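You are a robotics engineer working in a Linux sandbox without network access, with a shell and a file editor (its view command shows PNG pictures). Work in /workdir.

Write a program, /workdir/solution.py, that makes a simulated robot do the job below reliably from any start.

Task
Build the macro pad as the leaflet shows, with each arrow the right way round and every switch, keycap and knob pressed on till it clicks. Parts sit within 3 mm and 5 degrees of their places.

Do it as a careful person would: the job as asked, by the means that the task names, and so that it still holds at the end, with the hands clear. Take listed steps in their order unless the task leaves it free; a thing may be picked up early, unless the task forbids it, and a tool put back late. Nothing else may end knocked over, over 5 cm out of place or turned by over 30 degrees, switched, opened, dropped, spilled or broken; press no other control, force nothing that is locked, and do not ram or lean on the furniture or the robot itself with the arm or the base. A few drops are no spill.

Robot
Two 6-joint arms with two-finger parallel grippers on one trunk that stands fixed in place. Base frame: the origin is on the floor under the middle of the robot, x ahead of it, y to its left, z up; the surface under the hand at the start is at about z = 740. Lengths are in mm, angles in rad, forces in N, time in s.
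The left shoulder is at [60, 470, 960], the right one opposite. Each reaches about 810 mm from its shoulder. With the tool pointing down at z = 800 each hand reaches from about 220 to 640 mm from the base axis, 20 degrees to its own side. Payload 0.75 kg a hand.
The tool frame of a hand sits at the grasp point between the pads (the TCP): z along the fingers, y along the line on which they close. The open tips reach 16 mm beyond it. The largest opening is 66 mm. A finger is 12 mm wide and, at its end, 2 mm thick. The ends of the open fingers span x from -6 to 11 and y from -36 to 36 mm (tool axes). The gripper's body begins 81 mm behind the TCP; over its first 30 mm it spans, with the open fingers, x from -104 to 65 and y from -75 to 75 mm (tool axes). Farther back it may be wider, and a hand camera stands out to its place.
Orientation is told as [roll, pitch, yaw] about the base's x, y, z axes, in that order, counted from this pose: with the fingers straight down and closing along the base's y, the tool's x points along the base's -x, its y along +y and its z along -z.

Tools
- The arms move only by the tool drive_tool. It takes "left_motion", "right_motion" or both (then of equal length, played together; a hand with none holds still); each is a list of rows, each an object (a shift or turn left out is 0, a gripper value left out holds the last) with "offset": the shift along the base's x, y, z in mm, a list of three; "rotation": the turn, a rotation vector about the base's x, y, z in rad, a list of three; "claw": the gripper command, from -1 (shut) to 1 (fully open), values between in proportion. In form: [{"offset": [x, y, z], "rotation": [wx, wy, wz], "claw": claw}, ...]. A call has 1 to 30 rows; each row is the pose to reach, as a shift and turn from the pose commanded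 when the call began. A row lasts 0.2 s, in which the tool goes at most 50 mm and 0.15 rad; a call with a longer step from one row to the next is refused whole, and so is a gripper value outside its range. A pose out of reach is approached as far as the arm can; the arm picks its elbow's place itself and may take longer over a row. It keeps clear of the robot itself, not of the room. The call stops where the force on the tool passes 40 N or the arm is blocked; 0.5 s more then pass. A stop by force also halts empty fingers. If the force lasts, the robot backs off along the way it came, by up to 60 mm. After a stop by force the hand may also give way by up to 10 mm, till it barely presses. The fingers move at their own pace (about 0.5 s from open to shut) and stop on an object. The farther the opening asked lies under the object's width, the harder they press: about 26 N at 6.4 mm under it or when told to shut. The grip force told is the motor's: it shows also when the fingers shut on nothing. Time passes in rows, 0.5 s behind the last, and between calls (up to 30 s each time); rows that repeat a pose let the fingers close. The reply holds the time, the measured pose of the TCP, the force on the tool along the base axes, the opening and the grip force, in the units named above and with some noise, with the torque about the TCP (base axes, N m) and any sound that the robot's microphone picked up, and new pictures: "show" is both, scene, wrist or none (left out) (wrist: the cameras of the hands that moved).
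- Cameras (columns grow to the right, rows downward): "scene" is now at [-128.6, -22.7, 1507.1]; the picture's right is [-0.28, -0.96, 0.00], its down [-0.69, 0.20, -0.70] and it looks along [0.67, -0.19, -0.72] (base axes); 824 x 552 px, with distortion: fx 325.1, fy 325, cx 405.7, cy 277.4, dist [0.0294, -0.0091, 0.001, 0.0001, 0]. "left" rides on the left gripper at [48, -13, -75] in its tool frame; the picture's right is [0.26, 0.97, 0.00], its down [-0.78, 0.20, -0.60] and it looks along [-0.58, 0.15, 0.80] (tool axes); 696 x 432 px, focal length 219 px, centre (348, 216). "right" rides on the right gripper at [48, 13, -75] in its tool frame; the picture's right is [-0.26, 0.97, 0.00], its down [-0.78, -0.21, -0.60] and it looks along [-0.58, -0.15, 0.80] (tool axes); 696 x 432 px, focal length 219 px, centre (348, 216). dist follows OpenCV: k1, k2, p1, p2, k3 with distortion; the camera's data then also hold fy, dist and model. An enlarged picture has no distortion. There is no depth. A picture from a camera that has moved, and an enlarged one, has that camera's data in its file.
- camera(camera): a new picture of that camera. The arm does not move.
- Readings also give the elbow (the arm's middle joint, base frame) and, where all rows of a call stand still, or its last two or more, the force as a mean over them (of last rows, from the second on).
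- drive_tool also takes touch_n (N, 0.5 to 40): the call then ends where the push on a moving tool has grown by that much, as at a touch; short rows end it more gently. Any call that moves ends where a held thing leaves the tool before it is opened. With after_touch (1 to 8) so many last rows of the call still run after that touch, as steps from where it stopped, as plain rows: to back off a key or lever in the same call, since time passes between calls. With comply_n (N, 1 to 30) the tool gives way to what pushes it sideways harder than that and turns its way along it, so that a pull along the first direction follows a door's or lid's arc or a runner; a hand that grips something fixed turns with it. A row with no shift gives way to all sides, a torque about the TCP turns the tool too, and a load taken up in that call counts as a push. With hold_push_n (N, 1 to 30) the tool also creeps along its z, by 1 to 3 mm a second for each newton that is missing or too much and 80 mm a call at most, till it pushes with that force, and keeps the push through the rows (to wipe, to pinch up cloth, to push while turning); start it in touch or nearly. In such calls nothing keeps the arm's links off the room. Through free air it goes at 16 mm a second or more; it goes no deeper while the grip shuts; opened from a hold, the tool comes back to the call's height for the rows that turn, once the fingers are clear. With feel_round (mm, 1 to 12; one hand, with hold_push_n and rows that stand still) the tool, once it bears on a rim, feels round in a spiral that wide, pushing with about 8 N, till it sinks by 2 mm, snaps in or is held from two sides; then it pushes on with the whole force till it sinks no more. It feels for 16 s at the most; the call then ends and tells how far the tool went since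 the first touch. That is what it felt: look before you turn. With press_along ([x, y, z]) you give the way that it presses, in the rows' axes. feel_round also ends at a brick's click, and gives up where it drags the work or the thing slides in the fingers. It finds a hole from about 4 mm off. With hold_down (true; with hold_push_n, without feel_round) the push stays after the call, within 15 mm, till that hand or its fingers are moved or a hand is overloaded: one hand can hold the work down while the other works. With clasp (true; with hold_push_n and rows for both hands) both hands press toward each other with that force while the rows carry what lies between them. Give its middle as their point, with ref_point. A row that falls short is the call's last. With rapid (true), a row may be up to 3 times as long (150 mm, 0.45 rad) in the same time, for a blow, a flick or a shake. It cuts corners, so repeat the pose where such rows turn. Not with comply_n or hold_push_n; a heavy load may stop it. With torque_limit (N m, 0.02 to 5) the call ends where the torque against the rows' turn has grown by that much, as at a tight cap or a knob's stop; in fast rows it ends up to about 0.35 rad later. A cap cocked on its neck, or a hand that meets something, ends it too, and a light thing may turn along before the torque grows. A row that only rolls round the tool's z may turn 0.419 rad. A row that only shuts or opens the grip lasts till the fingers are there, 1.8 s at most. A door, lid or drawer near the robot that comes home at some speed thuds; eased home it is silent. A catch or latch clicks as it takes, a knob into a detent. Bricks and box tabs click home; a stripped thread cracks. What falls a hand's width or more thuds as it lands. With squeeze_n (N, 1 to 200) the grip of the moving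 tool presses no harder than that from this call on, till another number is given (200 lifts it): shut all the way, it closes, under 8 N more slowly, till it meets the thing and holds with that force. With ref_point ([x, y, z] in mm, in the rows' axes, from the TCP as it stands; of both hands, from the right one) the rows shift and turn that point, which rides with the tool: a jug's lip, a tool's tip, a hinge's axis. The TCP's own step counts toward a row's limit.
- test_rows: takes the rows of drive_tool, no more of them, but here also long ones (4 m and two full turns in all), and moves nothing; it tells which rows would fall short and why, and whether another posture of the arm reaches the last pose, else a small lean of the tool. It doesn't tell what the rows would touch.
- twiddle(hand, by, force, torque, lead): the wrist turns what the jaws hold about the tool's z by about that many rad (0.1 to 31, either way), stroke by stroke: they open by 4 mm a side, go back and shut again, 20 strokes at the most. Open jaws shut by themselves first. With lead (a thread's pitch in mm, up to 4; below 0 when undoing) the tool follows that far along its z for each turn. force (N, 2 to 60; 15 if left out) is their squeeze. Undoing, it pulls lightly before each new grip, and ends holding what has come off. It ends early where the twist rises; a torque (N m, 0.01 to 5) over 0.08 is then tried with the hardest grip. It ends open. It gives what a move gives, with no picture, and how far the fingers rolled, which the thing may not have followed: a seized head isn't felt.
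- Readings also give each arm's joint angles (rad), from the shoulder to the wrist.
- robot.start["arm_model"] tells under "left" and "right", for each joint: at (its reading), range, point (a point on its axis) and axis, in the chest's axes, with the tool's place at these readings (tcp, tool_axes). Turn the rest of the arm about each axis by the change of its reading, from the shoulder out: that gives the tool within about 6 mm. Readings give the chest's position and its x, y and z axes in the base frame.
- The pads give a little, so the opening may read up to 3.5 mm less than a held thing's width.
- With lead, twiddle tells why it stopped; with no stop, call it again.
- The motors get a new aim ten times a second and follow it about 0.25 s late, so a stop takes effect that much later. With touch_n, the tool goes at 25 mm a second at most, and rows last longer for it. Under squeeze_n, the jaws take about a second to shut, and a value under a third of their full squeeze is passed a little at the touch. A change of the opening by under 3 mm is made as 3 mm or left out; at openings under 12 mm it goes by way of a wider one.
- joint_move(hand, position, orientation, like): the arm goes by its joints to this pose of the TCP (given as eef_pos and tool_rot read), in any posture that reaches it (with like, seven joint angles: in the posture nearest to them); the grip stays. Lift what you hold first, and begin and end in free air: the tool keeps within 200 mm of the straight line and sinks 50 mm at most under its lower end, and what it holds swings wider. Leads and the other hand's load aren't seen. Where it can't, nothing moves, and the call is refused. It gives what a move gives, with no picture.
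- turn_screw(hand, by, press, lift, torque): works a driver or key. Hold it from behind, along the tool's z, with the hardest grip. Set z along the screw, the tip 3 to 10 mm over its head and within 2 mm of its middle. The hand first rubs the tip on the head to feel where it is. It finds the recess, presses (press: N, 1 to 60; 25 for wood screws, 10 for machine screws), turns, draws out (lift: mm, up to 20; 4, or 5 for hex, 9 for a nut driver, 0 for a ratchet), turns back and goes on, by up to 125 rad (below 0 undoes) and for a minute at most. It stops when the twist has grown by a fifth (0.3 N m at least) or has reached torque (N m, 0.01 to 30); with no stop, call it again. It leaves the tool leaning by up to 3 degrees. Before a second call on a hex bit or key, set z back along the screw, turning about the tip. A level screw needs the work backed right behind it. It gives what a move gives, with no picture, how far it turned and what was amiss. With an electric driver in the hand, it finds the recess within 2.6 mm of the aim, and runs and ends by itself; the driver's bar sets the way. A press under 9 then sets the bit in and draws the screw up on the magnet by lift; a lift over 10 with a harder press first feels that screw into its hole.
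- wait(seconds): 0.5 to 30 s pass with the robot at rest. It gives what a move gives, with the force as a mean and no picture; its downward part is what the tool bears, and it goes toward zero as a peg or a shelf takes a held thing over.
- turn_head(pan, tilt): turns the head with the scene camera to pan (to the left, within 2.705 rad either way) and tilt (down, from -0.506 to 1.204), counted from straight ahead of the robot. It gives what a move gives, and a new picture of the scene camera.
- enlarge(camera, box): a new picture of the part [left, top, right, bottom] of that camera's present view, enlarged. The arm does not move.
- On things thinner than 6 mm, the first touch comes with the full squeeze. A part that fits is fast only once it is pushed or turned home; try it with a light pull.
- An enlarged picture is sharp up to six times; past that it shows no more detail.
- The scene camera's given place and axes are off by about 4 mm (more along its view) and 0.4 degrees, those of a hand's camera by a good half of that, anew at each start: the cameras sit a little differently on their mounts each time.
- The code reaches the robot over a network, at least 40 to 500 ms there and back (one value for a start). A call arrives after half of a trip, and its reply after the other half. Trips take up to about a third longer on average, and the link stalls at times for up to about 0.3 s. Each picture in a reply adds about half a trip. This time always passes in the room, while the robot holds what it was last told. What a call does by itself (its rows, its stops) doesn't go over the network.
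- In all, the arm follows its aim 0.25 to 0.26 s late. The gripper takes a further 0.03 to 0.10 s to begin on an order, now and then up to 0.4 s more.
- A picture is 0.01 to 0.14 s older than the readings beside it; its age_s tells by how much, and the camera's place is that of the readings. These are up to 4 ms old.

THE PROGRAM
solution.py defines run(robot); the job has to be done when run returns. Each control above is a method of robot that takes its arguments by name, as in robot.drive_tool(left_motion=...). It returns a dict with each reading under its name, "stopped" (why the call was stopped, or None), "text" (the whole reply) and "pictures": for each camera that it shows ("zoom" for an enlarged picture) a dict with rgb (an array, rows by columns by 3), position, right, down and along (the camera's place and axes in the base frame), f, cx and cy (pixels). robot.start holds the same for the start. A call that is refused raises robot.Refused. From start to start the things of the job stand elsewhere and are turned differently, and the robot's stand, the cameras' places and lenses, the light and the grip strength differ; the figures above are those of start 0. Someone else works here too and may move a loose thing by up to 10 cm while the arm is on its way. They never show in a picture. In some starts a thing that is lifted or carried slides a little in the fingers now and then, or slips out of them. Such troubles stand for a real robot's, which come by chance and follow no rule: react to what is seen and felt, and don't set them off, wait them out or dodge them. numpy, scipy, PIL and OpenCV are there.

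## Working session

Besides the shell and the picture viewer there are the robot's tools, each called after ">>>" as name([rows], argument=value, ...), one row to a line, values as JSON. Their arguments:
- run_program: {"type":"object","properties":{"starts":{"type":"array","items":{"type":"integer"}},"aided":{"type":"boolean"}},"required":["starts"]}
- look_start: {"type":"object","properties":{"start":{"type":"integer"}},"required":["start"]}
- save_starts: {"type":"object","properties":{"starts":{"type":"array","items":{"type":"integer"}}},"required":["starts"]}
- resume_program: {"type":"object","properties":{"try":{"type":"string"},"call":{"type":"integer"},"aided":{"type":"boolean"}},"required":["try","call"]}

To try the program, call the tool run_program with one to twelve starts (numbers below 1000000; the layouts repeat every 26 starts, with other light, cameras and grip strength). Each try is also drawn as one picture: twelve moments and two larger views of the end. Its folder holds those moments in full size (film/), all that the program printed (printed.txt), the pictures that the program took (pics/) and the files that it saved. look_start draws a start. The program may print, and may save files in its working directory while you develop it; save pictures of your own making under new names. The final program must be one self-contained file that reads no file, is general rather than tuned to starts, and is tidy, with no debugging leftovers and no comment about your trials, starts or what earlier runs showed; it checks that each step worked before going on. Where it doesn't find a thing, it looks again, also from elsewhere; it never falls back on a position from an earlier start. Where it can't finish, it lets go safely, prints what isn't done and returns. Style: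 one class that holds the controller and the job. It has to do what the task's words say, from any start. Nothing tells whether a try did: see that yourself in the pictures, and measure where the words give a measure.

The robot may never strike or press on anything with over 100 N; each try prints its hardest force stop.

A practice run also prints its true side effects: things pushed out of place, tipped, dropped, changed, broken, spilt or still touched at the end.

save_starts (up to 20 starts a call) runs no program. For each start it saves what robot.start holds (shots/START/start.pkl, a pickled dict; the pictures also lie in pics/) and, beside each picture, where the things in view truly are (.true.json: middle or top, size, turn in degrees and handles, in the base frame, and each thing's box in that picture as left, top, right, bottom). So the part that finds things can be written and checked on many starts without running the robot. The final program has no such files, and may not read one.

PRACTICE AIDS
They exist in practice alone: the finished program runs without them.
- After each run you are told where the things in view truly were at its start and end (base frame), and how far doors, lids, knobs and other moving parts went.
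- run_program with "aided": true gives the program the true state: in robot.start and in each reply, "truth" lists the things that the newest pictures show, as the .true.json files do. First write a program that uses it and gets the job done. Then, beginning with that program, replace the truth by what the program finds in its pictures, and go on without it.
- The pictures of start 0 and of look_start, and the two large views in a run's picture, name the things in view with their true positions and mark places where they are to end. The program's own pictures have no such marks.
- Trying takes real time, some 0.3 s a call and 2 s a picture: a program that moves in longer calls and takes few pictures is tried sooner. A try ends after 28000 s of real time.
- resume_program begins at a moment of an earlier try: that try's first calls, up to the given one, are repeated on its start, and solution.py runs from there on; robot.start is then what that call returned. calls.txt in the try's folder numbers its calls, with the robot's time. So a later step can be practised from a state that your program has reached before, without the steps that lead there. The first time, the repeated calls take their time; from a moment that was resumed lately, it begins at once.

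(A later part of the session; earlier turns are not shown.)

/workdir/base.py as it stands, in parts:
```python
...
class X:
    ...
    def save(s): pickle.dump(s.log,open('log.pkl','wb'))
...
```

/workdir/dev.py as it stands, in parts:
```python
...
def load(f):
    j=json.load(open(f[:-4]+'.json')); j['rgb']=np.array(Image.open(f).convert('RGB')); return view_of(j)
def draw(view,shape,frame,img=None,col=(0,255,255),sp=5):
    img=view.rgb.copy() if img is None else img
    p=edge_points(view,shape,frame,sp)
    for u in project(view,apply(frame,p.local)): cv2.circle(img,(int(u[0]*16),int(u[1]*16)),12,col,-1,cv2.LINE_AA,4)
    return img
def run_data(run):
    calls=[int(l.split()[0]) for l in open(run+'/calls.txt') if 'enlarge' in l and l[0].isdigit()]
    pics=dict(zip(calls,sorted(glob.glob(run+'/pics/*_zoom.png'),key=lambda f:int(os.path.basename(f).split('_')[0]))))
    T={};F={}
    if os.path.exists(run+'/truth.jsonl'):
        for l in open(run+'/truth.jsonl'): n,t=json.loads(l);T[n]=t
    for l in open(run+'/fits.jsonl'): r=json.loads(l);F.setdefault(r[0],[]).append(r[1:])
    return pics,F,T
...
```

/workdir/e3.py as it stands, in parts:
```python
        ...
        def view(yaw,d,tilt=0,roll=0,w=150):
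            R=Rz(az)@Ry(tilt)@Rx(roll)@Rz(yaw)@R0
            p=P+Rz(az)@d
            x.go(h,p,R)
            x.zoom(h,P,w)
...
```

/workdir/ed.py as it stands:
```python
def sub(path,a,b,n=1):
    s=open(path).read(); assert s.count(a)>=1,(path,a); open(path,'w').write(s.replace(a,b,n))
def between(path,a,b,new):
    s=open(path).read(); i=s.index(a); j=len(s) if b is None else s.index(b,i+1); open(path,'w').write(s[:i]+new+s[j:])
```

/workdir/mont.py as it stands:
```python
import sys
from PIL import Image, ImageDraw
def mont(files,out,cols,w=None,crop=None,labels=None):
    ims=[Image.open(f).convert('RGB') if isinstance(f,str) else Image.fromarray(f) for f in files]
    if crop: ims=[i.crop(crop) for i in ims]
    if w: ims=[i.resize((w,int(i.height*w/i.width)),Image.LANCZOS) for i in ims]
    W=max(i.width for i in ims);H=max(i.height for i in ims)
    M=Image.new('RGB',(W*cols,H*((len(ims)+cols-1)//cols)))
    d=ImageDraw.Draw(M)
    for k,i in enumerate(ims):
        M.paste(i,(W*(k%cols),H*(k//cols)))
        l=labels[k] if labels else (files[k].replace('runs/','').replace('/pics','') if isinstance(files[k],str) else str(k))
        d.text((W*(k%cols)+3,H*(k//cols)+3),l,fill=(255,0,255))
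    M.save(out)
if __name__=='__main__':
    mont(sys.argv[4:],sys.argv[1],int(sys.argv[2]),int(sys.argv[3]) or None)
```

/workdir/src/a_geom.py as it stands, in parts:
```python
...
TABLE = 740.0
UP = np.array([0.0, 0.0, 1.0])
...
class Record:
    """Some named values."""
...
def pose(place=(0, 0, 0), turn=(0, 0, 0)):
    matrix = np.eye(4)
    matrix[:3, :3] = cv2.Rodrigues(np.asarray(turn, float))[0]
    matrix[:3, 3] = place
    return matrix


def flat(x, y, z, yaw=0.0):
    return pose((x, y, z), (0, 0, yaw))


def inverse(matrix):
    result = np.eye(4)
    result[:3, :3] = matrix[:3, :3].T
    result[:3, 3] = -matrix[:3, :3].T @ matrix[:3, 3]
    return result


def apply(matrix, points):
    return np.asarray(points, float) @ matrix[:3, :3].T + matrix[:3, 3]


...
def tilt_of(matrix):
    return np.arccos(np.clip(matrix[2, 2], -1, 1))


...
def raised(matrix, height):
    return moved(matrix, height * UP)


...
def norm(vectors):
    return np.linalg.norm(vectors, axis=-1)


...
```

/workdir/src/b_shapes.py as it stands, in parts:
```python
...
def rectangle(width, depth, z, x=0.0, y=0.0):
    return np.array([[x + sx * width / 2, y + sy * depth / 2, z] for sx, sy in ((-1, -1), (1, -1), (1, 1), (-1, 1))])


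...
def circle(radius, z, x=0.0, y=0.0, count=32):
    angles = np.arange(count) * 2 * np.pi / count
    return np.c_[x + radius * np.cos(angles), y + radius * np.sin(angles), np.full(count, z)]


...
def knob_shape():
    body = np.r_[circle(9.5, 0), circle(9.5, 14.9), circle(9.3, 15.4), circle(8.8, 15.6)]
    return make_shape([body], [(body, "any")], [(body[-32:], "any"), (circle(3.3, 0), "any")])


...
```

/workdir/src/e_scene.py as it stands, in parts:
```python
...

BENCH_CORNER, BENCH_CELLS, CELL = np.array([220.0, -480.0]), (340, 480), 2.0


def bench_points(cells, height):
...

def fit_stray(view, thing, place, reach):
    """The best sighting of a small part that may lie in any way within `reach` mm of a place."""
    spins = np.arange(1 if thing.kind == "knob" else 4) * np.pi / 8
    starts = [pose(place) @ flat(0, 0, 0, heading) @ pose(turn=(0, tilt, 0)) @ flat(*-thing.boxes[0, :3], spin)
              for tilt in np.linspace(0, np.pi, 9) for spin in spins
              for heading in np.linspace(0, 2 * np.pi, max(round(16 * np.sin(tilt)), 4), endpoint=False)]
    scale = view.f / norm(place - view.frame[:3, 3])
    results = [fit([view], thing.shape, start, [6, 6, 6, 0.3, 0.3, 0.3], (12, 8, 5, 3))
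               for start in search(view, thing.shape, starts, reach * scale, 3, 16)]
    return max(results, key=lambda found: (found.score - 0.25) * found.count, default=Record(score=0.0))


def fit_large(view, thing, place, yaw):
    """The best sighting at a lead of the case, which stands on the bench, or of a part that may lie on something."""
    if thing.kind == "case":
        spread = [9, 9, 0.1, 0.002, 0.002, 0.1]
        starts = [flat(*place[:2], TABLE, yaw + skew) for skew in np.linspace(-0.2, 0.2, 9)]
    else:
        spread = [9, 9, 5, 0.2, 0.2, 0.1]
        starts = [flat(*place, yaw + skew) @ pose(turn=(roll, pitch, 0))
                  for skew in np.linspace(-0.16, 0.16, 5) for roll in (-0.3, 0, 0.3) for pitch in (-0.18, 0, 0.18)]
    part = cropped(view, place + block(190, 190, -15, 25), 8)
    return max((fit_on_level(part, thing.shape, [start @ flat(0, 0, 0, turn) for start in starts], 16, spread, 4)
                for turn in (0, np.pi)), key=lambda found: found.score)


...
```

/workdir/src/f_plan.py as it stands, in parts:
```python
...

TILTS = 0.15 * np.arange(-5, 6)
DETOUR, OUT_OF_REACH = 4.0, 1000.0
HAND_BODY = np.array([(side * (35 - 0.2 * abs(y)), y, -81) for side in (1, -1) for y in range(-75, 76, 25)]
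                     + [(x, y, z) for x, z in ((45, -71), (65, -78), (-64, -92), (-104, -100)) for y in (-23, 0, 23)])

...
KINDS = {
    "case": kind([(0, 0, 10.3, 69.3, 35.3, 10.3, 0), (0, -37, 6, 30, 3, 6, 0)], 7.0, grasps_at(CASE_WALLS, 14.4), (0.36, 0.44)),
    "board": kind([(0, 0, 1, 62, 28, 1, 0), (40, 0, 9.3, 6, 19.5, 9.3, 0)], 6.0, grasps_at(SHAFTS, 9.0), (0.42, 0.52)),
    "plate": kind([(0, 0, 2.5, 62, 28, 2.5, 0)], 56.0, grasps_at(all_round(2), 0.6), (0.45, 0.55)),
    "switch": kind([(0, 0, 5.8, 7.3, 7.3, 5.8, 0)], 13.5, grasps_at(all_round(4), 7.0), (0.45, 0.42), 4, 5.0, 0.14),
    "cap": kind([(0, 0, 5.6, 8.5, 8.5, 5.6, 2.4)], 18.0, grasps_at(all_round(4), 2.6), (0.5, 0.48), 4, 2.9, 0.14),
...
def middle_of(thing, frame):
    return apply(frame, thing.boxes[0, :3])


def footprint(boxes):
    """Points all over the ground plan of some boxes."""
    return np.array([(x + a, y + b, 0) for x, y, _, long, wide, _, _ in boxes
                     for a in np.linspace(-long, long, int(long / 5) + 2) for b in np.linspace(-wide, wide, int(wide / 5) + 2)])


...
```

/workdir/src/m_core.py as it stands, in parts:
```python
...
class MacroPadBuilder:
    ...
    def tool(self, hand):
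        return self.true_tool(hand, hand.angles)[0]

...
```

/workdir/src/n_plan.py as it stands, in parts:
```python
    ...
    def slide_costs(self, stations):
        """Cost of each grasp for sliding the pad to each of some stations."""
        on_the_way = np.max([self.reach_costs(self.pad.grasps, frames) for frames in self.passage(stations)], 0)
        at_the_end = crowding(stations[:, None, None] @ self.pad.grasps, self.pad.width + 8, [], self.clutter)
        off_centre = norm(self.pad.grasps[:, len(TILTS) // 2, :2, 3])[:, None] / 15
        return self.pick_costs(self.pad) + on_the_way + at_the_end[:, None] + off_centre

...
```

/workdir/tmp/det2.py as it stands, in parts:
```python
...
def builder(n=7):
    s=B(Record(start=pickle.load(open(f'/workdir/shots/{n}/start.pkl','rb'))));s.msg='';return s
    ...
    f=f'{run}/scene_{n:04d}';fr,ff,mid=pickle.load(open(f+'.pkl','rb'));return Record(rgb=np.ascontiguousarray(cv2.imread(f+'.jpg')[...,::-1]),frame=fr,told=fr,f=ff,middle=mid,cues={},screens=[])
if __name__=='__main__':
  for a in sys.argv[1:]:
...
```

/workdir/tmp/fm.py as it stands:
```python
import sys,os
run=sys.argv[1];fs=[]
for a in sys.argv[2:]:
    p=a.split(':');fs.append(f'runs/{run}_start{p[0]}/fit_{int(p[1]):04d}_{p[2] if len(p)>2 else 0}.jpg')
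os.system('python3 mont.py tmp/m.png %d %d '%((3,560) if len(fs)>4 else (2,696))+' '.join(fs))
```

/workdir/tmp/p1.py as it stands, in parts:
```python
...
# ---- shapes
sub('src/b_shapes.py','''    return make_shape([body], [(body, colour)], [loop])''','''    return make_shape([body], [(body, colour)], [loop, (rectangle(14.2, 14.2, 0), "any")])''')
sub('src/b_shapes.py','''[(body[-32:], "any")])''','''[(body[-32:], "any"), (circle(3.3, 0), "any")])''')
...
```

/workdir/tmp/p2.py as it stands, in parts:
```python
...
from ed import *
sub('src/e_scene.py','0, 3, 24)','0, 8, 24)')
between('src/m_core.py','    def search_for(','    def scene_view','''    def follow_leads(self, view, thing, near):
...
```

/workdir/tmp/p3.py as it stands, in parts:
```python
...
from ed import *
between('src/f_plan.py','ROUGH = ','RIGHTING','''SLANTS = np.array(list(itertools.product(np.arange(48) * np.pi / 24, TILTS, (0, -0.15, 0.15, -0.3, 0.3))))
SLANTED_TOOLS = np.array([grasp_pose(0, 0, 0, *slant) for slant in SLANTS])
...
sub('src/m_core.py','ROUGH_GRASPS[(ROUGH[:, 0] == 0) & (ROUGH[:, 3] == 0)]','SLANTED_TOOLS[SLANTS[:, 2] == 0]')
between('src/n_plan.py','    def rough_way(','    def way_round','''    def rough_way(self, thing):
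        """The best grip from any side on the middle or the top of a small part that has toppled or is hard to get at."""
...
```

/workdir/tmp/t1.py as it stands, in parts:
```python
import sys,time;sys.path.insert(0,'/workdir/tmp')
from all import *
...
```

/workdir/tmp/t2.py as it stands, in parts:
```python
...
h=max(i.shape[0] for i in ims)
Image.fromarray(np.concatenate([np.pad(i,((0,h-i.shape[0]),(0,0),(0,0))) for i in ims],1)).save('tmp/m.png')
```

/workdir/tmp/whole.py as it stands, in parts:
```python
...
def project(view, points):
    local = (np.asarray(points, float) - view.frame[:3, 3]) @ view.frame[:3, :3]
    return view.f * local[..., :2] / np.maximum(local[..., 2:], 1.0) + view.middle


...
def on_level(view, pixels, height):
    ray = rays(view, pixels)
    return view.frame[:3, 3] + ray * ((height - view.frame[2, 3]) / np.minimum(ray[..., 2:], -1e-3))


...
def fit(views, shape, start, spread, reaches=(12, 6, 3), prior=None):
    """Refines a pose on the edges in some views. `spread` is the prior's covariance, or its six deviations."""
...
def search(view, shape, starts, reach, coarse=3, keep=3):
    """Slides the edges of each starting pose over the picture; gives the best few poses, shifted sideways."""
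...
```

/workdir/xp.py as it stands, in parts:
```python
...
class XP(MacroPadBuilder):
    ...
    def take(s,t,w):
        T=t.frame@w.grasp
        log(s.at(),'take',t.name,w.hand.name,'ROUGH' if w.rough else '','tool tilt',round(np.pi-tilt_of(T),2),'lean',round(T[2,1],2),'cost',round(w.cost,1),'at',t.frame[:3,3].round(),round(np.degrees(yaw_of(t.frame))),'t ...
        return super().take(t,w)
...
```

```bash
cd /workdir; for s in 7 9 10 14 15 16; do echo "== $s"; grep -E "TOSS|inspect|MISHAP|ROUGH|!!" runs/038_start$s/log.txt | sed -E 's/\[([0-9]+) [0-9]+s\]/\1/; s/\.0\b//g; s/ tool tilt / t/; s/ at \[.*//; s/inspect/I/; s/ +/ /g; s/(I [a-z]+) \[[^]]*\]/\1/' | cut -c1-110; done
```

```text
== 7
34 TOSS switch [484. 320. 740.] 60
47 I switch False False true ([479, 316, 747], 102, 15)
50 I switch True ([490, 278, 746], 0) true ([488, 275, 748], 0, -121)
60 TOSS red [316. -72. 740.] 60
75 I red True ([286, -26, 746], 0) true ([280, -26, 746], 0, 30)
85 TOSS gold [436. 232. 740.] 69
98 I gold True ([417, 230, 750], 162) true ([412, 227, 748], 180, 175)
98 take gold left ROUGH t0.75 lean -0 cost 25.6
100 take gold left ROUGH t0.75 lean 0 cost 28.1
113 I gold True ([473, 241, 750], 95) true ([469, 238, 749], 86, 111)
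113 take gold left ROUGH t0.75 lean -0 cost 6.6
128 I gold True ([417, 238, 749], 175) true ([413, 234, 748], 180, 11)
128 take gold left ROUGH t0.75 lean 0 cost 29.7
143 I gold True ([464, 245, 750], 95) true ([459, 240, 749], 90, -45)
143 take gold left ROUGH t0.75 lean -0 cost 6.6
168 TOSS red [428. 232. 740.] 69
181 I red True ([409, 231, 746], 179) true ([405, 226, 746], 180, -61)
181 take red left ROUGH t0.75 lean 0 cost 30.8
195 I red True ([415, 242, 749], 97) true ([411, 238, 749], 97, -66)
195 take red left ROUGH t0.75 lean -0 cost 7.7
209 I red True ([423, 243, 746], 0) true ([420, 238, 746], 0, 93)
215 TOSS switch [436. 192. 740.] 69
230 I switch False False true ([421, 164, 747], 102, 150)
233 I switch True ([481, 318, 748], 105) true ([479, 316, 747], 102, 15)
236 I switch True ([417, 94, 748], 111) true ([421, 164, 747], 102, 150)
238 I switch True ([381, 213, 746], 0) true ([379, 209, 748], 0, -133)
== 9
34 TOSS switch [436. 208. 740.] 69
48 I switch False False true ([384, 231, 748], 0, -37)
50 I switch False False true ([384, 231, 748], 0, -37)
52 I switch False False true ([428, 92, 748], 0, -92)
54 I switch False False true ([384, 231, 748], 0, -37)
56 I switch False False true ([384, 231, 748], 0, -37)
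58 I switch False False true ([428, 92, 748], 0, -92)
60 I switch False False true ([384, 231, 748], 0, -37)
62 I switch False False true ([384, 231, 748], 0, -37)
64 I switch False False true ([428, 92, 748], 0, -92)
66 I switch True ([542, 149, 746], 0) true ([541, 151, 748], 0, -55)
75 TOSS red [ 396. -168. 740.] 77
89 I red True ([410, -220, 746], 0) true ([410, -218, 746], 0, 104)
97 TOSS gold [444. 192. 740.] 60
111 I gold True ([442, 201, 750], 93) true ([441, 203, 749], 90, 121)
111 take gold left ROUGH t0.75 lean 0 cost 6.7
126 I gold True ([430, 206, 748], 180) true ([429, 209, 748], 180, -77)
126 take gold left ROUGH t0.75 lean 0 cost 30.8
140 I gold True ([427, 197, 750], 86) true ([426, 200, 749], 86, 159)
140 take gold left ROUGH t0.3 lean 0 cost 10.7
155 I gold True ([435, 189, 748], 0) true ([433, 192, 748], 0, 136)
166 TOSS red [ 396. -160. 740.] 69
179 I red True ([370, -156, 749], 97) true ([370, -153, 749], 97, 155)
179 take red right ROUGH t0.75 lean 0 cost 6.7
193 I red True ([414, -171, 746], 0) true ([415, -168, 746], 0, 111)
203 TOSS switch [428. 232. 740.] 52
217 I switch True ([413, 198, 746], 0) true ([412, 200, 747], 146, -2)
219 I switch True ([413, 198, 749], 151) true ([412, 200, 747], 146, -2)
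221 I switch True ([414, 200, 749], 164) true ([412, 200, 747], 146, -2)
221 take switch left ROUGH t0.75 lean -0 cost 36.7
239 I switch True ([485, 211, 748], 90) true ([484, 217, 748], 90, -133)
239 take switch left ROUGH t0.15 lean -0.15 cost 21.7
252 I switch True ([491, 190, 748], 85) true ([490, 194, 748], 90, 179)
252 take switch left ROUGH t0.3 lean -0 cost 13.9
267 I switch True ([507, 200, 746], 0) true ([505, 205, 748], 0, 49)
== 10
34 TOSS switch [ 380. -136. 740.] 77
49 I switch True ([380, -137, 748], 88) true ([380, -138, 747], 102, 118)
49 take switch right ROUGH t0.75 lean 0 cost 12.9
56 MISHAP the hand does not get to its place
75 TOSS red [ 396. -192. 740.] 69
90 I red True ([393, -154, 746], 178) true ([393, -155, 746], 180, 6)
90 take red right ROUGH t0.66 lean -0.24 cost 41.9
102 I red True ([349, -158, 749], 94) true ([349, -159, 749], 97, 12)
102 take red right ROUGH t0.75 lean 0 cost 9.3
118 I red True ([482, -213, 746], 0) true ([482, -214, 746], 0, -132)
127 TOSS gold [292. 48. 740.] 52
141 I gold True ([302, 85, 750], 85) true ([303, 84, 749], 86, -100)
141 take gold left ROUGH t0.62 lean 0.12 cost 18.4
155 I gold True ([394, 145, 748], 0) true ([392, 143, 748], 0, 161)
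166 TOSS red [ 396. -184. 740.] 60
179 I red True ([378, -177, 746], 179) true ([379, -179, 746], 180, 75)
179 take red right ROUGH t0.75 lean 0 cost 31.1
193 I red True ([364, -133, 749], 97) true ([364, -134, 749], 97, 88)
193 take red right ROUGH t0.75 lean -0 cost 8.6
210 I red True ([386, -154, 746], 0) true ([386, -156, 746], 0, 73)
214 MISHAP the switch is not where it was
== 14
33 TOSS switch [444. 216. 740.] 60
46 I switch True ([419, 210, 748], 105) true ([421, 208, 747], 102, 106)
46 take switch left ROUGH t0.33 lean -0.14 cost 22.4
61 I switch True ([482, 213, 746], 0) true ([481, 210, 748], 0, 142)
68 TOSS red [ 364. -104. 740.] 69
82 I red True ([387, -116, 746], 178) true ([386, -119, 746], 180, -120)
82 take red right ROUGH t0.75 lean -0 cost 30.7
96 I red True ([374, -102, 749], 91) true ([373, -105, 749], 97, -144)
96 take red right ROUGH t0.75 lean 0 cost 6.8
99 MISHAP the red is not where it was
117 TOSS gold [420. 208. 740.] 78
131 I gold True ([461, 239, 750], 87) true ([459, 238, 749], 90, 92)
131 take gold left ROUGH t0.33 lean -0.14 cost 27.8
143 I gold True ([428, 200, 750], 87) true ([427, 199, 749], 90, 66)
143 take gold left ROUGH t0.6 lean 0 cost 8.5
159 I gold True ([438, 199, 748], 179) true ([437, 198, 748], 180, 71)
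159 take gold left ROUGH t0.75 lean 0 cost 30.9
173 I gold True ([412, 201, 750], 92) true ([412, 199, 749], 90, -60)
173 take gold left ROUGH t0.75 lean -0 cost 6.1
188 I gold True ([427, 206, 748], 179) true ([427, 205, 748], 180, 50)
188 take gold left ROUGH t0.75 lean 0 cost 30.8
209 TOSS orange [ 348. -144. 740.] 60
223 I orange True ([354, -169, 746], 178) true ([353, -170, 746], 180, 105)
223 take orange right ROUGH t0.75 lean -0 cost 30.7
237 I orange True ([414, -234, 749], 99) true ([412, -235, 749], 97, -75)
237 take orange right ROUGH t0.76 lean 0.11 cost 8.5
240 take orange right ROUGH t0.75 lean -0 cost 7
252 I orange True ([429, -198, 746], 0) true ([427, -199, 746], 0, 109)
260 TOSS switch [388. 192. 740.] 77
274 I switch True ([389, 212, 748], 102) true ([388, 209, 747], 102, 169)
274 take switch left ROUGH t0.75 lean 0 cost 17.5
281 MISHAP the fingers have missed the switch
== 15
33 TOSS switch [372. 128. 740.] 60
47 I switch False False true ([368, 129, 747], 102, 90)
49 I switch False False true ([368, 129, 747], 102, 90)
51 I switch True ([370, 129, 748], 95) true ([368, 129, 747], 102, 90)
51 take switch left ROUGH t0.75 lean 0 cost 11.2
66 I switch True ([441, 151, 746], 0) true ([441, 151, 748], 0, -57)
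76 TOSS red [ 452. -240. 740.] 51
90 I red True ([464, -197, 746], 179) true ([462, -197, 746], 180, 75)
90 take red right ROUGH t0.75 lean -0 cost 30.8
104 I red True ([472, -254, 749], 97) true ([470, -255, 749], 97, -114)
104 take red right ROUGH t0.15 lean -0 cost 17
118 I red True ([477, -254, 746], 0) true ([475, -255, 746], 0, -133)
127 TOSS gold [396. 144. 740.] 77
142 I gold True ([386, 126, 750], 162) true ([383, 126, 748], 180, 28)
142 take gold left ROUGH t0.76 lean 0.11 cost 28.9
145 take gold left ROUGH t0.76 lean 0.11 cost 29.8
160 I gold True ([356, 81, 749], 90) true ([356, 81, 749], 90, 131)
160 take gold left ROUGH t0.75 lean 0 cost 6.6
174 I gold True ([371, 107, 748], 180) true ([370, 107, 748], 180, 49)
174 take gold left ROUGH t0.75 lean 0 cost 30.7
188 I gold True ([414, 237, 749], 90) true ([414, 237, 749], 90, -75)
188 take gold left ROUGH t0.15 lean 0 cost 15.2
209 TOSS red [ 452. -240. 740.] 77
223 I red True ([456, -271, 746], 178) true ([454, -272, 746], 180, 178)
223 take red right ROUGH t0.75 lean -0 cost 31.9
238 I red True ([461, -249, 749], 97) true ([459, -249, 749], 97, 19)
238 take red right ROUGH t0.62 lean 0.12 cost 12.9
252 I red True ([436, -199, 746], 0) true ([434, -199, 746], 0, 55)
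262 TOSS switch [492. 200. 740.] 78
276 I switch True ([488, 196, 748], 75) true ([488, 196, 748], 80, -30)
276 take switch left ROUGH t0.15 lean -0 cost 16.4
291 I switch True ([411, 250, 746], 0) true ([411, 251, 748], 0, 7)
== 16
28 MISHAP the switch is not where it was
45 TOSS red [ 468. -248. 740.] 60
59 I red True ([484, -263, 746], 177) true ([484, -264, 746], 180, 157)
59 take red right ROUGH t0.76 lean 0.11 cost 36.6
75 I red True ([455, -214, 749], 97) true ([454, -215, 749], 97, -7)
75 take red right ROUGH t0.3 lean -0 cost 13.9
91 I red True ([443, -211, 746], 0) true ([441, -211, 746], 0, 143)
99 TOSS gold [420. 192. 740.] 60
114 I gold True ([443, 133, 750], 86) true ([445, 133, 749], 86, -110)
114 take gold left ROUGH t0.62 lean 0.12 cost 11.3
128 I gold True ([432, 182, 748], 0) true ([433, 181, 748], 0, 85)
138 TOSS red [ 460. -248. 740.] 60
151 I red True ([434, -232, 746], 179) true ([432, -233, 746], 180, 149)
151 take red right ROUGH t0.75 lean 0 cost 31.2
166 I red True ([469, -243, 751], 84) true ([469, -245, 749], 97, -18)
166 take red right ROUGH t0.33 lean 0.14 cost 12.1
182 I red True ([384, -137, 746], 0) true ([383, -137, 746], 0, 165)
192 TOSS switch [380. 200. 740.] 77
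206 I switch True ([378, 226, 746], 0) true ([378, 225, 748], 0, 0)
```

```bash
cd /workdir; cat > tmp/insp.py <<'E'
import sys,time;sys.path.insert(0,'/workdir/tmp')
from det2 import *
S=builder()
def load_i(f):
    d=pickle.load(open(f,'rb'));v=Record(rgb=cv2.imdecode(d['jpg'],1),frame=d['frame'],f=d['f'],middle=d['middle'],cues={},screens=d['screens'])
    return v,next(t for t in S.things if t.name==d['name']),d
def show(files,out='tmp/m.png',cols=6,w=250):
    ims=[]
    for f in files:
        v,t,d=load_i(f);r=fit_stray(v,t,d['place'],20)
        c=np.array(d['true'][0]) if d['true'] and norm(np.array(d['true'][0])-d['place'])<35 else d['place']
        img=draw(v,t.shape,r.frame,sp=7) if r.score else v.rgb.copy()
        u=project(v,c).astype(int);h=int(19*v.f/norm(c-v.frame[:3,3]));img=np.pad(img,((300,300),(300,300),(0,0)))[u[1]+300-h:u[1]+300+h,u[0]+300-h:u[0]+300+h]
        img=cv2.resize(img,(w,w));cv2.putText(img,f"{f.split('start')[1].replace('/insp_0',':')[:-4]} {r.score:.2f} n{getattr(r,'count',0)} t{np.degrees(tilt_of(r.frame)) if r.score else -1:.0f}/{d['true'] and d['true'][1]}",(2,14),0,0.45,(255,255,255),1,cv2.LINE_AA);ims.append(img)
    while len(ims)%cols: ims.append(ims[0]*0)
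    Image.fromarray(np.concatenate([np.concatenate(ims[i:i+cols],1) for i in range(0,len(ims),cols)])).save(out)
if __name__=='__main__':
    fs=[f for f in sorted(glob.glob(f'runs/{sys.argv[1]}_start*/insp_*.pkl')) if (lambda d:d['kind']==sys.argv[2] and d['true'] and norm(np.array(d['true'][0])-d['place'])<35)(pickle.load(open(f,'rb')))]
    print(len(fs));t0=time.time();show(fs[:24]);print(time.time()-t0)
E
python3 tmp/insp.py 038 switch
```

```text
20
31.567392349243164
```

View /workdir/tmp/m.png

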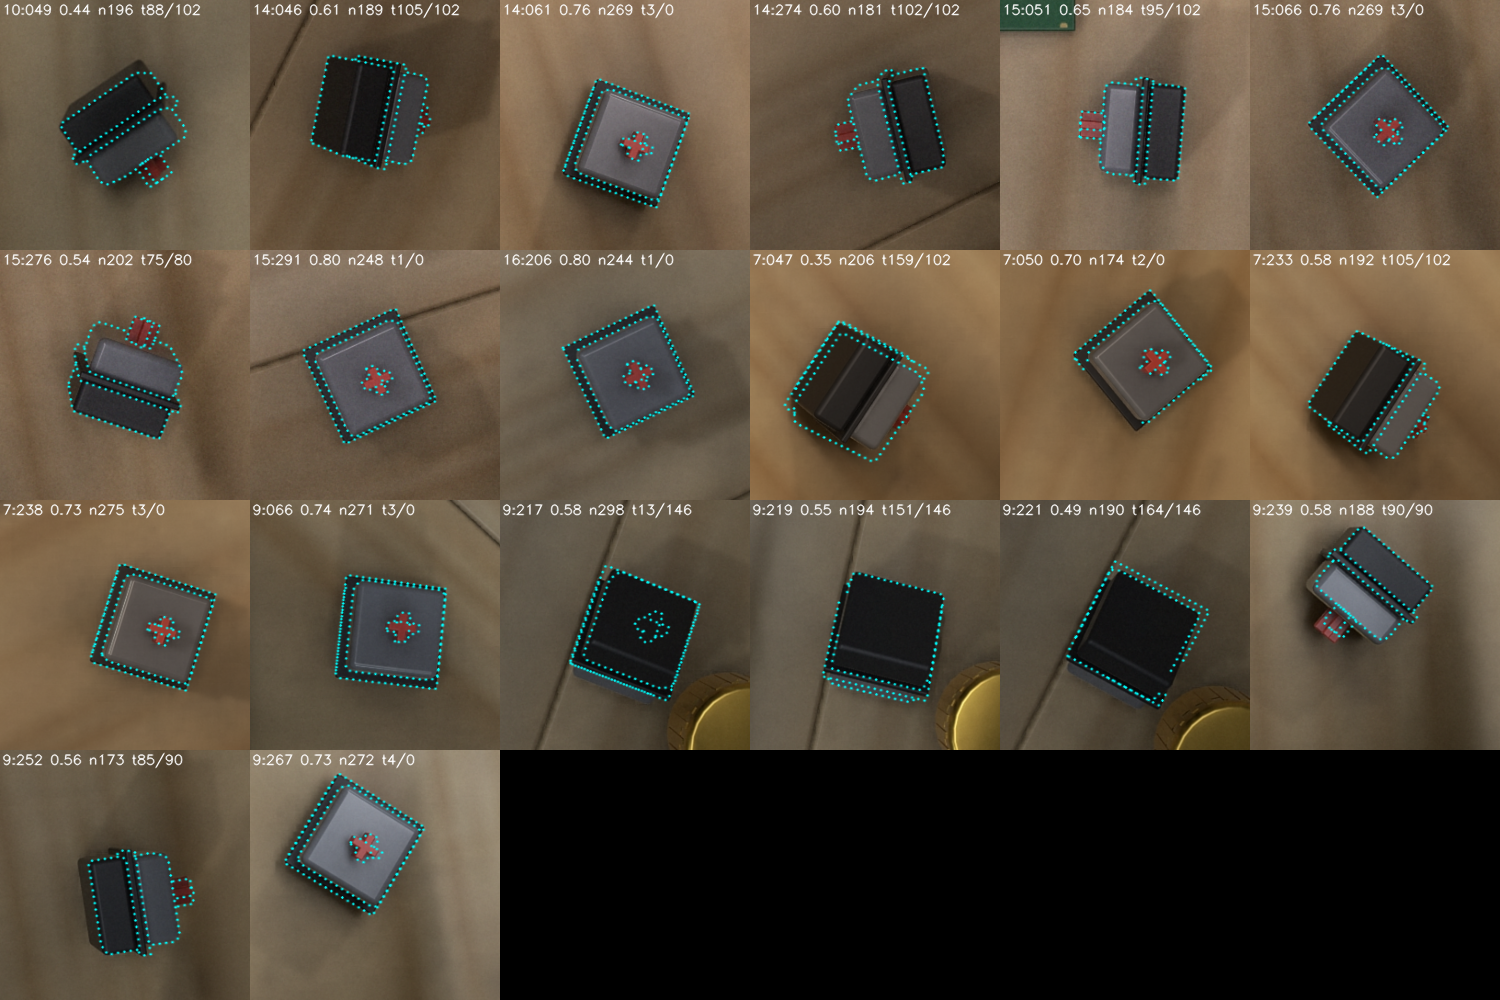

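```bash
cd /workdir; for a in "10 49 56" "14 274 281" "14 96 99" "16 26 28"; do set -- $a; echo == $a; sed -n "/^\[$2 .*take/,/MISHAP/p" runs/038_start$1/log.txt | cut -c1-140 | head -14; done; grep -n "take" runs/038_start16/log.txt | head -2; python3 tmp/fm.py 038 10:51 14:276 14:99 16:28 2>&1 | tail -3
```

```text
== 10 49 56
[49 101s] take switch right ROUGH tool tilt 0.75 lean 0.0 cost 12.9 at [ 382. -143.  748.] 120 tilt 88 stop None
      drv 50 [-0.5  0.6 -0.7 -0.2 -0.3  0.1] F [-1.5 -2.9  1.2] o 34.0
     fit 51 120 0.52 275 [ 1.3 -1.8 -0.4 -5.8 -2.  -0.6] sd [3.2 3.4 2.  4.6 4.6 5.7]
      drv 52 [0.2 1.2 1.3 0.3 0.2 0.2] F [-2.1 -2.   4. ] o 34.0
      drv 53 [ 4.   7.8 12.1  0.9  0.5  1.5] F [-1.3 -2.6 17.7] o 34.0
      drv 54 [ 2.6  7.1 12.5  0.7  0.4  1.6] F [-1.8 -1.9 21.2] o 34.0
      drv 55 [ 0.9  6.5 11.9  0.9  0.3  1.3] F [-3.  -1.3 25. ] o 34.0
      drv 56 [ 1.9  5.2 11.9  0.5  0.6  1.4] F [-2.7 -1.6 25.9] o 34.0
[56 117s] MISHAP the hand does not get to its place
== 14 274 281
[274 605s] take switch left ROUGH tool tilt 0.75 lean 0.0 cost 17.5 at [390. 217. 749.] -101 tilt 102 stop None
      drv 275 [ 0.3  0.  -1.2  0.  -0.  -0.3] F [-1.6  2.4  1. ] o 34.0
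     fit 276 120 0.64 267 [-1.6 -0.4  4.   0.7 -3.4 -0.6] sd [3.1 3.2 1.7 4.6 4.6 5.7]
      drv 277 [-0.6 -0.5 -0.9  0.2 -0.  -0. ] F [-2.1  2.9  1.2] o 34.0
      drv 278 [ 0.  -1.4 -0.6  0.   0.  -0. ] F [-0.3  2.5  1.5] o 34.0
      drv 279 [-0.2 -1.1 -0.1 -0.1 -0.1 -0.2] F [-0.7  1.5  1.2] o 34.0
      drv 280 [ 0.2 -1.1 -0.1 -0.1 -0.1 -0.2] F [-0.9  1.1  0.5] o 0.0
      drv 281 [ 0.2 -1.1 -0.2 -0.1 -0.1 -0.2] F [-0.7  0.5  1.7] o 0.0
[281 621s] MISHAP the fingers have missed the switch
== 14 96 99
[96 211s] take red right ROUGH tool tilt 0.75 lean 0.0 cost 6.8 at [371. -97. 750.] -59 tilt 91 stop None
      drv 98 [ 0.5  1.8 -0.4  0.  -0.1  0. ] F [-1.  -0.8  0.8] o 37.1
     fit 99 100 0.43 199 [-1.2 -3.1  0.5 -2.5 -6.1  0.9] sd [3.3 3.2 1.9 4.6 4.6 5.7]
[99 221s] MISHAP the red is not where it was
== 16 26 28
[26 51s] take switch left  tool tilt 0.6 lean -0.0 cost 0 at [469. 144. 740.] 31 tilt 0 stop None
      drv 27 [-0.  -1.3 -1.3  0.1  0.2 -0.1] F [-2.   2.4  0.9] o 31.0
     fit 28 120 0.01 345 [-4.  -1.6 -0.2 -0.   0.  -0.4] sd [2.6 2.5 1.3 0.4 0.4 4. ]
[28 58s] MISHAP the switch is not where it was
33:[26 51s] take switch left  tool tilt 0.6 lean -0.0 cost 0 at [469. 144. 740.] 31 tilt 0 stop None
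53:[39 69s] take red right  tool tilt 0.6 lean -0.0 cost 0 at [498. -83. 740.] 66 tilt 0 stop None
```

```bash
cd /workdir; cat > tmp/t4.py <<'E'
import sys;sys.path.insert(0,'/workdir/tmp')
from insp import *
_,F,T=run_data('runs/038_start10');cam=np.array(F[51][0][3]);S=builder(10);tool=raised(cam@inverse(S.hands[1].mount),-16)
print(tool.round(2));pl=flat(297,-69,754,np.radians(-96));P=apply(inverse(tool)@pl,footprint(KINDS['plate']['boxes'])+5*UP)
hp=apply(tool,HAND_BODY);print(hp[np.argsort(hp[:,2])[:5]]);print(apply(inverse(tool)@pl,rectangle(124,56,5)))
fs=[f for f in sorted(glob.glob(f'runs/038_start*/insp_*.pkl')) if (lambda d:d['kind']!='switch' and d['true'] and d['true'][1]>20)(pickle.load(open(f,'rb')))]
print(len(fs));show(fs[::2][:24])
E
python3 tmp/t4.py
```

```text
[[   0.44   -0.79    0.42  372.13]
 [  -0.58   -0.61   -0.54 -129.33]
 [   0.68   -0.     -0.73  772.19]
 [   0.      0.      0.      1.  ]]
[[265.979 -28.959 773.826]
 [284.216 -14.944 773.919]
 [302.452  -0.928 774.013]
 [287.018 -56.478 795.369]
 [305.254 -42.462 795.463]]
[[-124.111    0.448  -98.418]
 [ -58.34    85.873  -37.156]
 [ -30.326   45.282  -10.632]
 [ -96.096  -40.143  -71.893]]
37
```

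View /workdir/tmp/m.png

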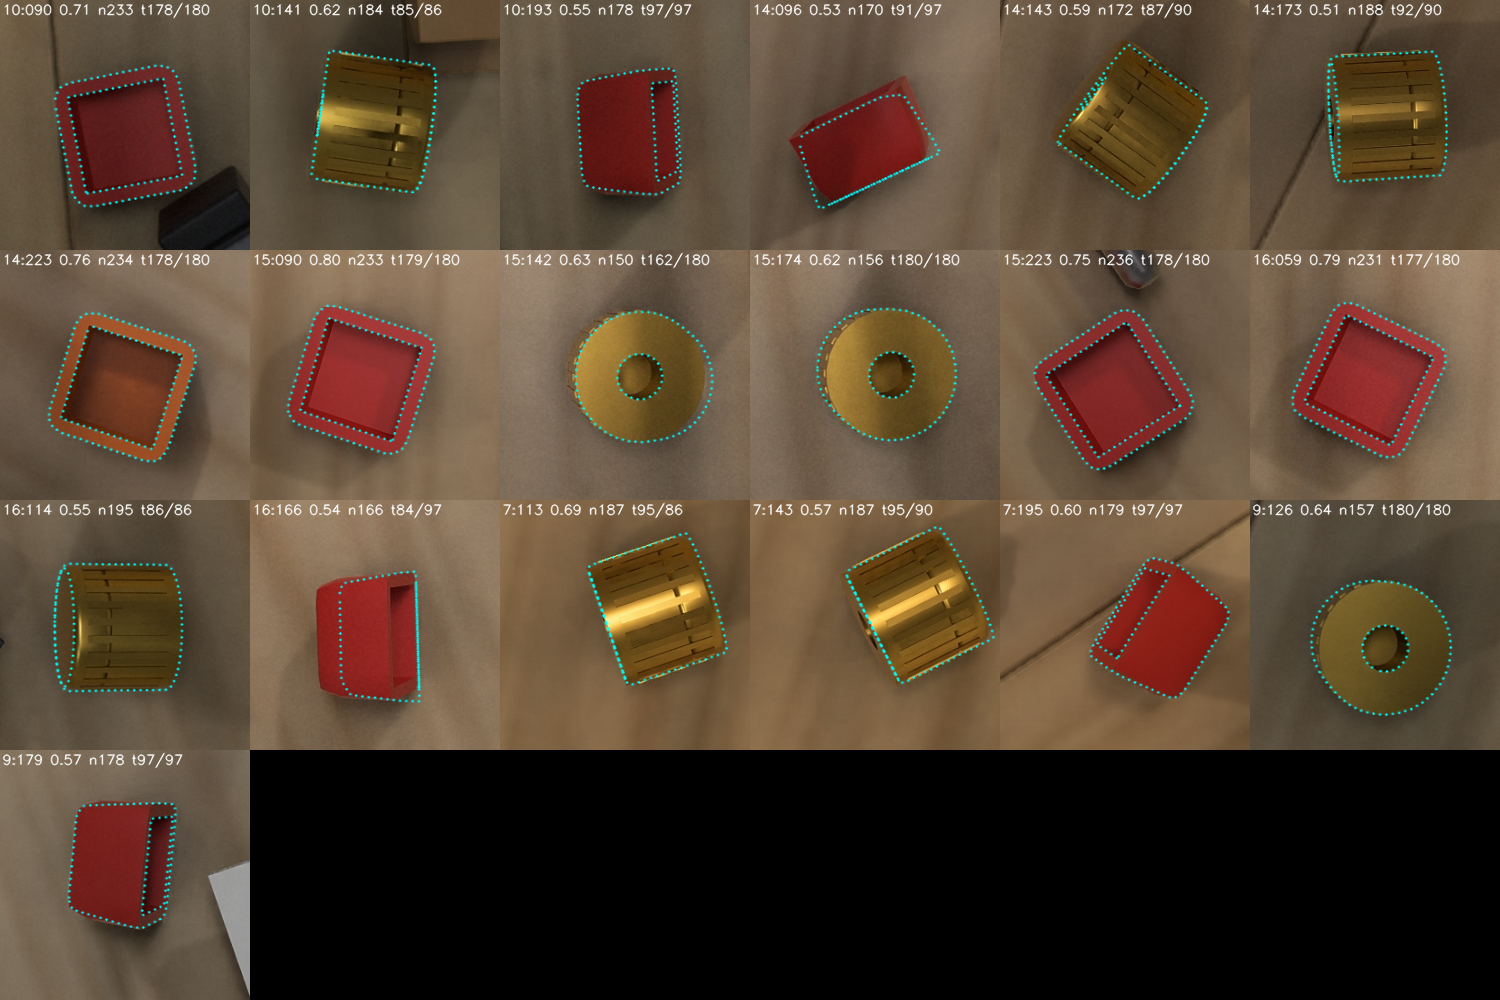

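```bash
cd /workdir
cat > tmp/p4.py <<'E'
import sys;sys.path.insert(0,'/workdir')
from ed import *
sub('src/f_plan.py','np.arange(-5, 6)','np.arange(-6, 5)')
sub('src/f_plan.py','((45, -71), (65, -78), (-64, -92), (-104, -100)) for y in (-23, 0, 23)','((45, -71), (65, -78), (-58, -81), (-81, -81), (-104, -81)) for y in (-28, 0, 28)')
sub('src/n_plan.py','self.pad.grasps[:, len(TILTS) // 2, :2, 3]','self.pad.grasps[:, np.abs(TILTS).argmin(), :2, 3]')
sub('src/b_shapes.py','[(body[-32:], "any"), (circle(3.3, 0), "any")])','[(body[-32:], "any"), (circle(3.3, 0), "any"), (circle(9.1, 0), "any")])')
between('src/e_scene.py','def fit_stray(','def fit_large(','''def evidence(found):
    return (found.score - 0.25) * found.count


def fit_stray(view, thing, place, reach):
    """The best sighting of a small part within `reach` mm of a place: as it can rest on the bench, or any way."""
    def turned(tilt, heading, spin=0.0):
        return flat(*place, heading) @ pose(turn=(0, tilt, 0)) @ flat(*-thing.boxes[0, :3], spin)

    results, reach = [Record(score=0.0, count=0, resting=False)], reach * view.f / norm(place - view.frame[:3, 3])
    for tilt in RESTING_TILTS[thing.kind]:
        height = TABLE + turned(tilt, 0)[2, 3] - apply(turned(tilt, 0), thing.shape.corners)[:, 2].min()
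        starts = [turned(tilt, heading) for heading in np.arange(24) * np.pi / 12]
        for start in search(view, thing.shape, [raised(start, height - start[2, 3]) for start in starts], reach, 3, 4):
            start[:3, 3] = on_level(view, project(view, start[:3, 3]), height)
            results.append(fit([view], thing.shape, start, [4, 4, 0.4, 0.02, 0.02, 0.2], (10, 6, 3)))
            results[-1].resting = True
    starts = [turned(tilt, heading, spin) for tilt in np.linspace(0, np.pi, 9)
              for spin in np.arange(1 if thing.kind == "knob" else 4) * np.pi / 8
              for heading in np.linspace(0, 2 * np.pi, max(round(16 * np.sin(tilt)), 4), endpoint=False)]
    for start in search(view, thing.shape, starts, reach, 3, 16):
        results.append(fit([view], thing.shape, start, [4, 4, 4, 0.2, 0.2, 0.2], (12, 8, 5, 3)))
        results[-1].resting = False
    return max(results, key=lambda found: evidence(found) * (1.5 if found.resting else 1))


''')
sub('src/e_scene.py','''(340, 480), 2.0
''','''(340, 480), 2.0
RESTING_TILTS = {"switch": (0, 1.4, 1.57, 1.78, 2.55, np.pi), "cap": (0, 1.69, np.pi), "knob": (0, 1.55, np.pi)}
''')
E
python3 tmp/p4.py; cat > tmp/t5.py <<'E'
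import sys;sys.path.insert(0,'/workdir/tmp')
from insp import *
from multiprocessing import Pool
def one(f):
    v,t,d=load_i(f);t0=time.time();r=fit_stray(v,t,d['place'],20);near=d['true'] and norm(np.array(d['true'][0])-d['place'])<30
    return f,t.kind,near,r.score,r.count,r.resting,np.degrees(tilt_of(r.frame)) if r.score else -1,d['true'],middle_of(t,r.frame) if r.score else np.zeros(3),time.time()-t0
fs=[f for a in sys.argv[1].split(',') for f in sorted(glob.glob(f'runs/{a}_start*/insp_*.pkl'))]
with Pool(2) as p: R=p.map(one,fs)
bad=[]
for k in ('switch','cap','knob'):
    G=[r for r in R if r[1]==k and r[2]];N=[r for r in R if r[1]==k and not r[2]]
    ok=[abs(r[6]-r[7][1])<16 and norm(r[8]-r[7][0])<8 for r in G]
    print(k,sum(ok),'/',len(G),'scores',np.percentile([r[3] for r in G] or [0],[0,10,50]).round(2),'false',sorted([(round(r[3],2),r[4]) for r in N])[::-1][:6],'t',round(np.mean([r[9] for r in G] or [0]),1))
    for r,o in zip(G,ok):
        if not o or r[3]<0.45: print('  ',r[0][5:],round(r[3],2),r[4],r[5],round(r[6]),r[8].round(),r[7]);bad.append(r[0])
if bad: show(bad[:24])
E
python3 tmp/t5.py 038
```

```text
switch 18 / 20 scores [0.47 0.49 0.57] false [(0.52, 41), (0.38, 65), (0.37, 96), (0.33, 69), (0.26, 190), (0.25, 191)] t 2.5
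   038_start9/insp_0217.pkl 0.58 298 False 13 [413. 200. 751.] ([412.0, 200.0, 747.0], 146, -2.0)
   038_start9/insp_0221.pkl 0.49 189 False 177 [413. 199. 751.] ([412.0, 200.0, 747.0], 146, -2.0)
cap 30 / 30 scores [0.54 0.57 0.68] false [] t 1.1
knob 18 / 21 scores [0.38 0.4  0.52] false [] t 1.5
   038_start10/insp_0155.pkl 0.43 260 True 179 [392. 145. 748.] ([392.0, 143.0, 748.0], 0, 161.0)
   038_start14/insp_0159.pkl 0.41 263 True 180 [438. 199. 748.] ([437.0, 198.0, 748.0], 180, 71.0)
   038_start14/insp_0188.pkl 0.42 251 True 88 [413. 211. 750.] ([427.0, 205.0, 748.0], 180, 50.0)
   038_start15/insp_0142.pkl 0.4 260 True 180 [384. 126. 748.] ([383.0, 126.0, 748.0], 180, 28.0)
   038_start15/insp_0174.pkl 0.4 263 True 180 [371. 107. 748.] ([370.0, 107.0, 748.0], 180, 49.0)
   038_start7/insp_0098.pkl 0.4 260 True 180 [415. 229. 748.] ([412.0, 227.0, 748.0], 180, 175.0)
   038_start7/insp_0128.pkl 0.41 258 True 180 [416. 238. 748.] ([413.0, 234.0, 748.0], 180, 11.0)
   038_start9/insp_0126.pkl 0.38 253 True 89 [414. 216. 750.] ([429.0, 209.0, 748.0], 180, -77.0)
```

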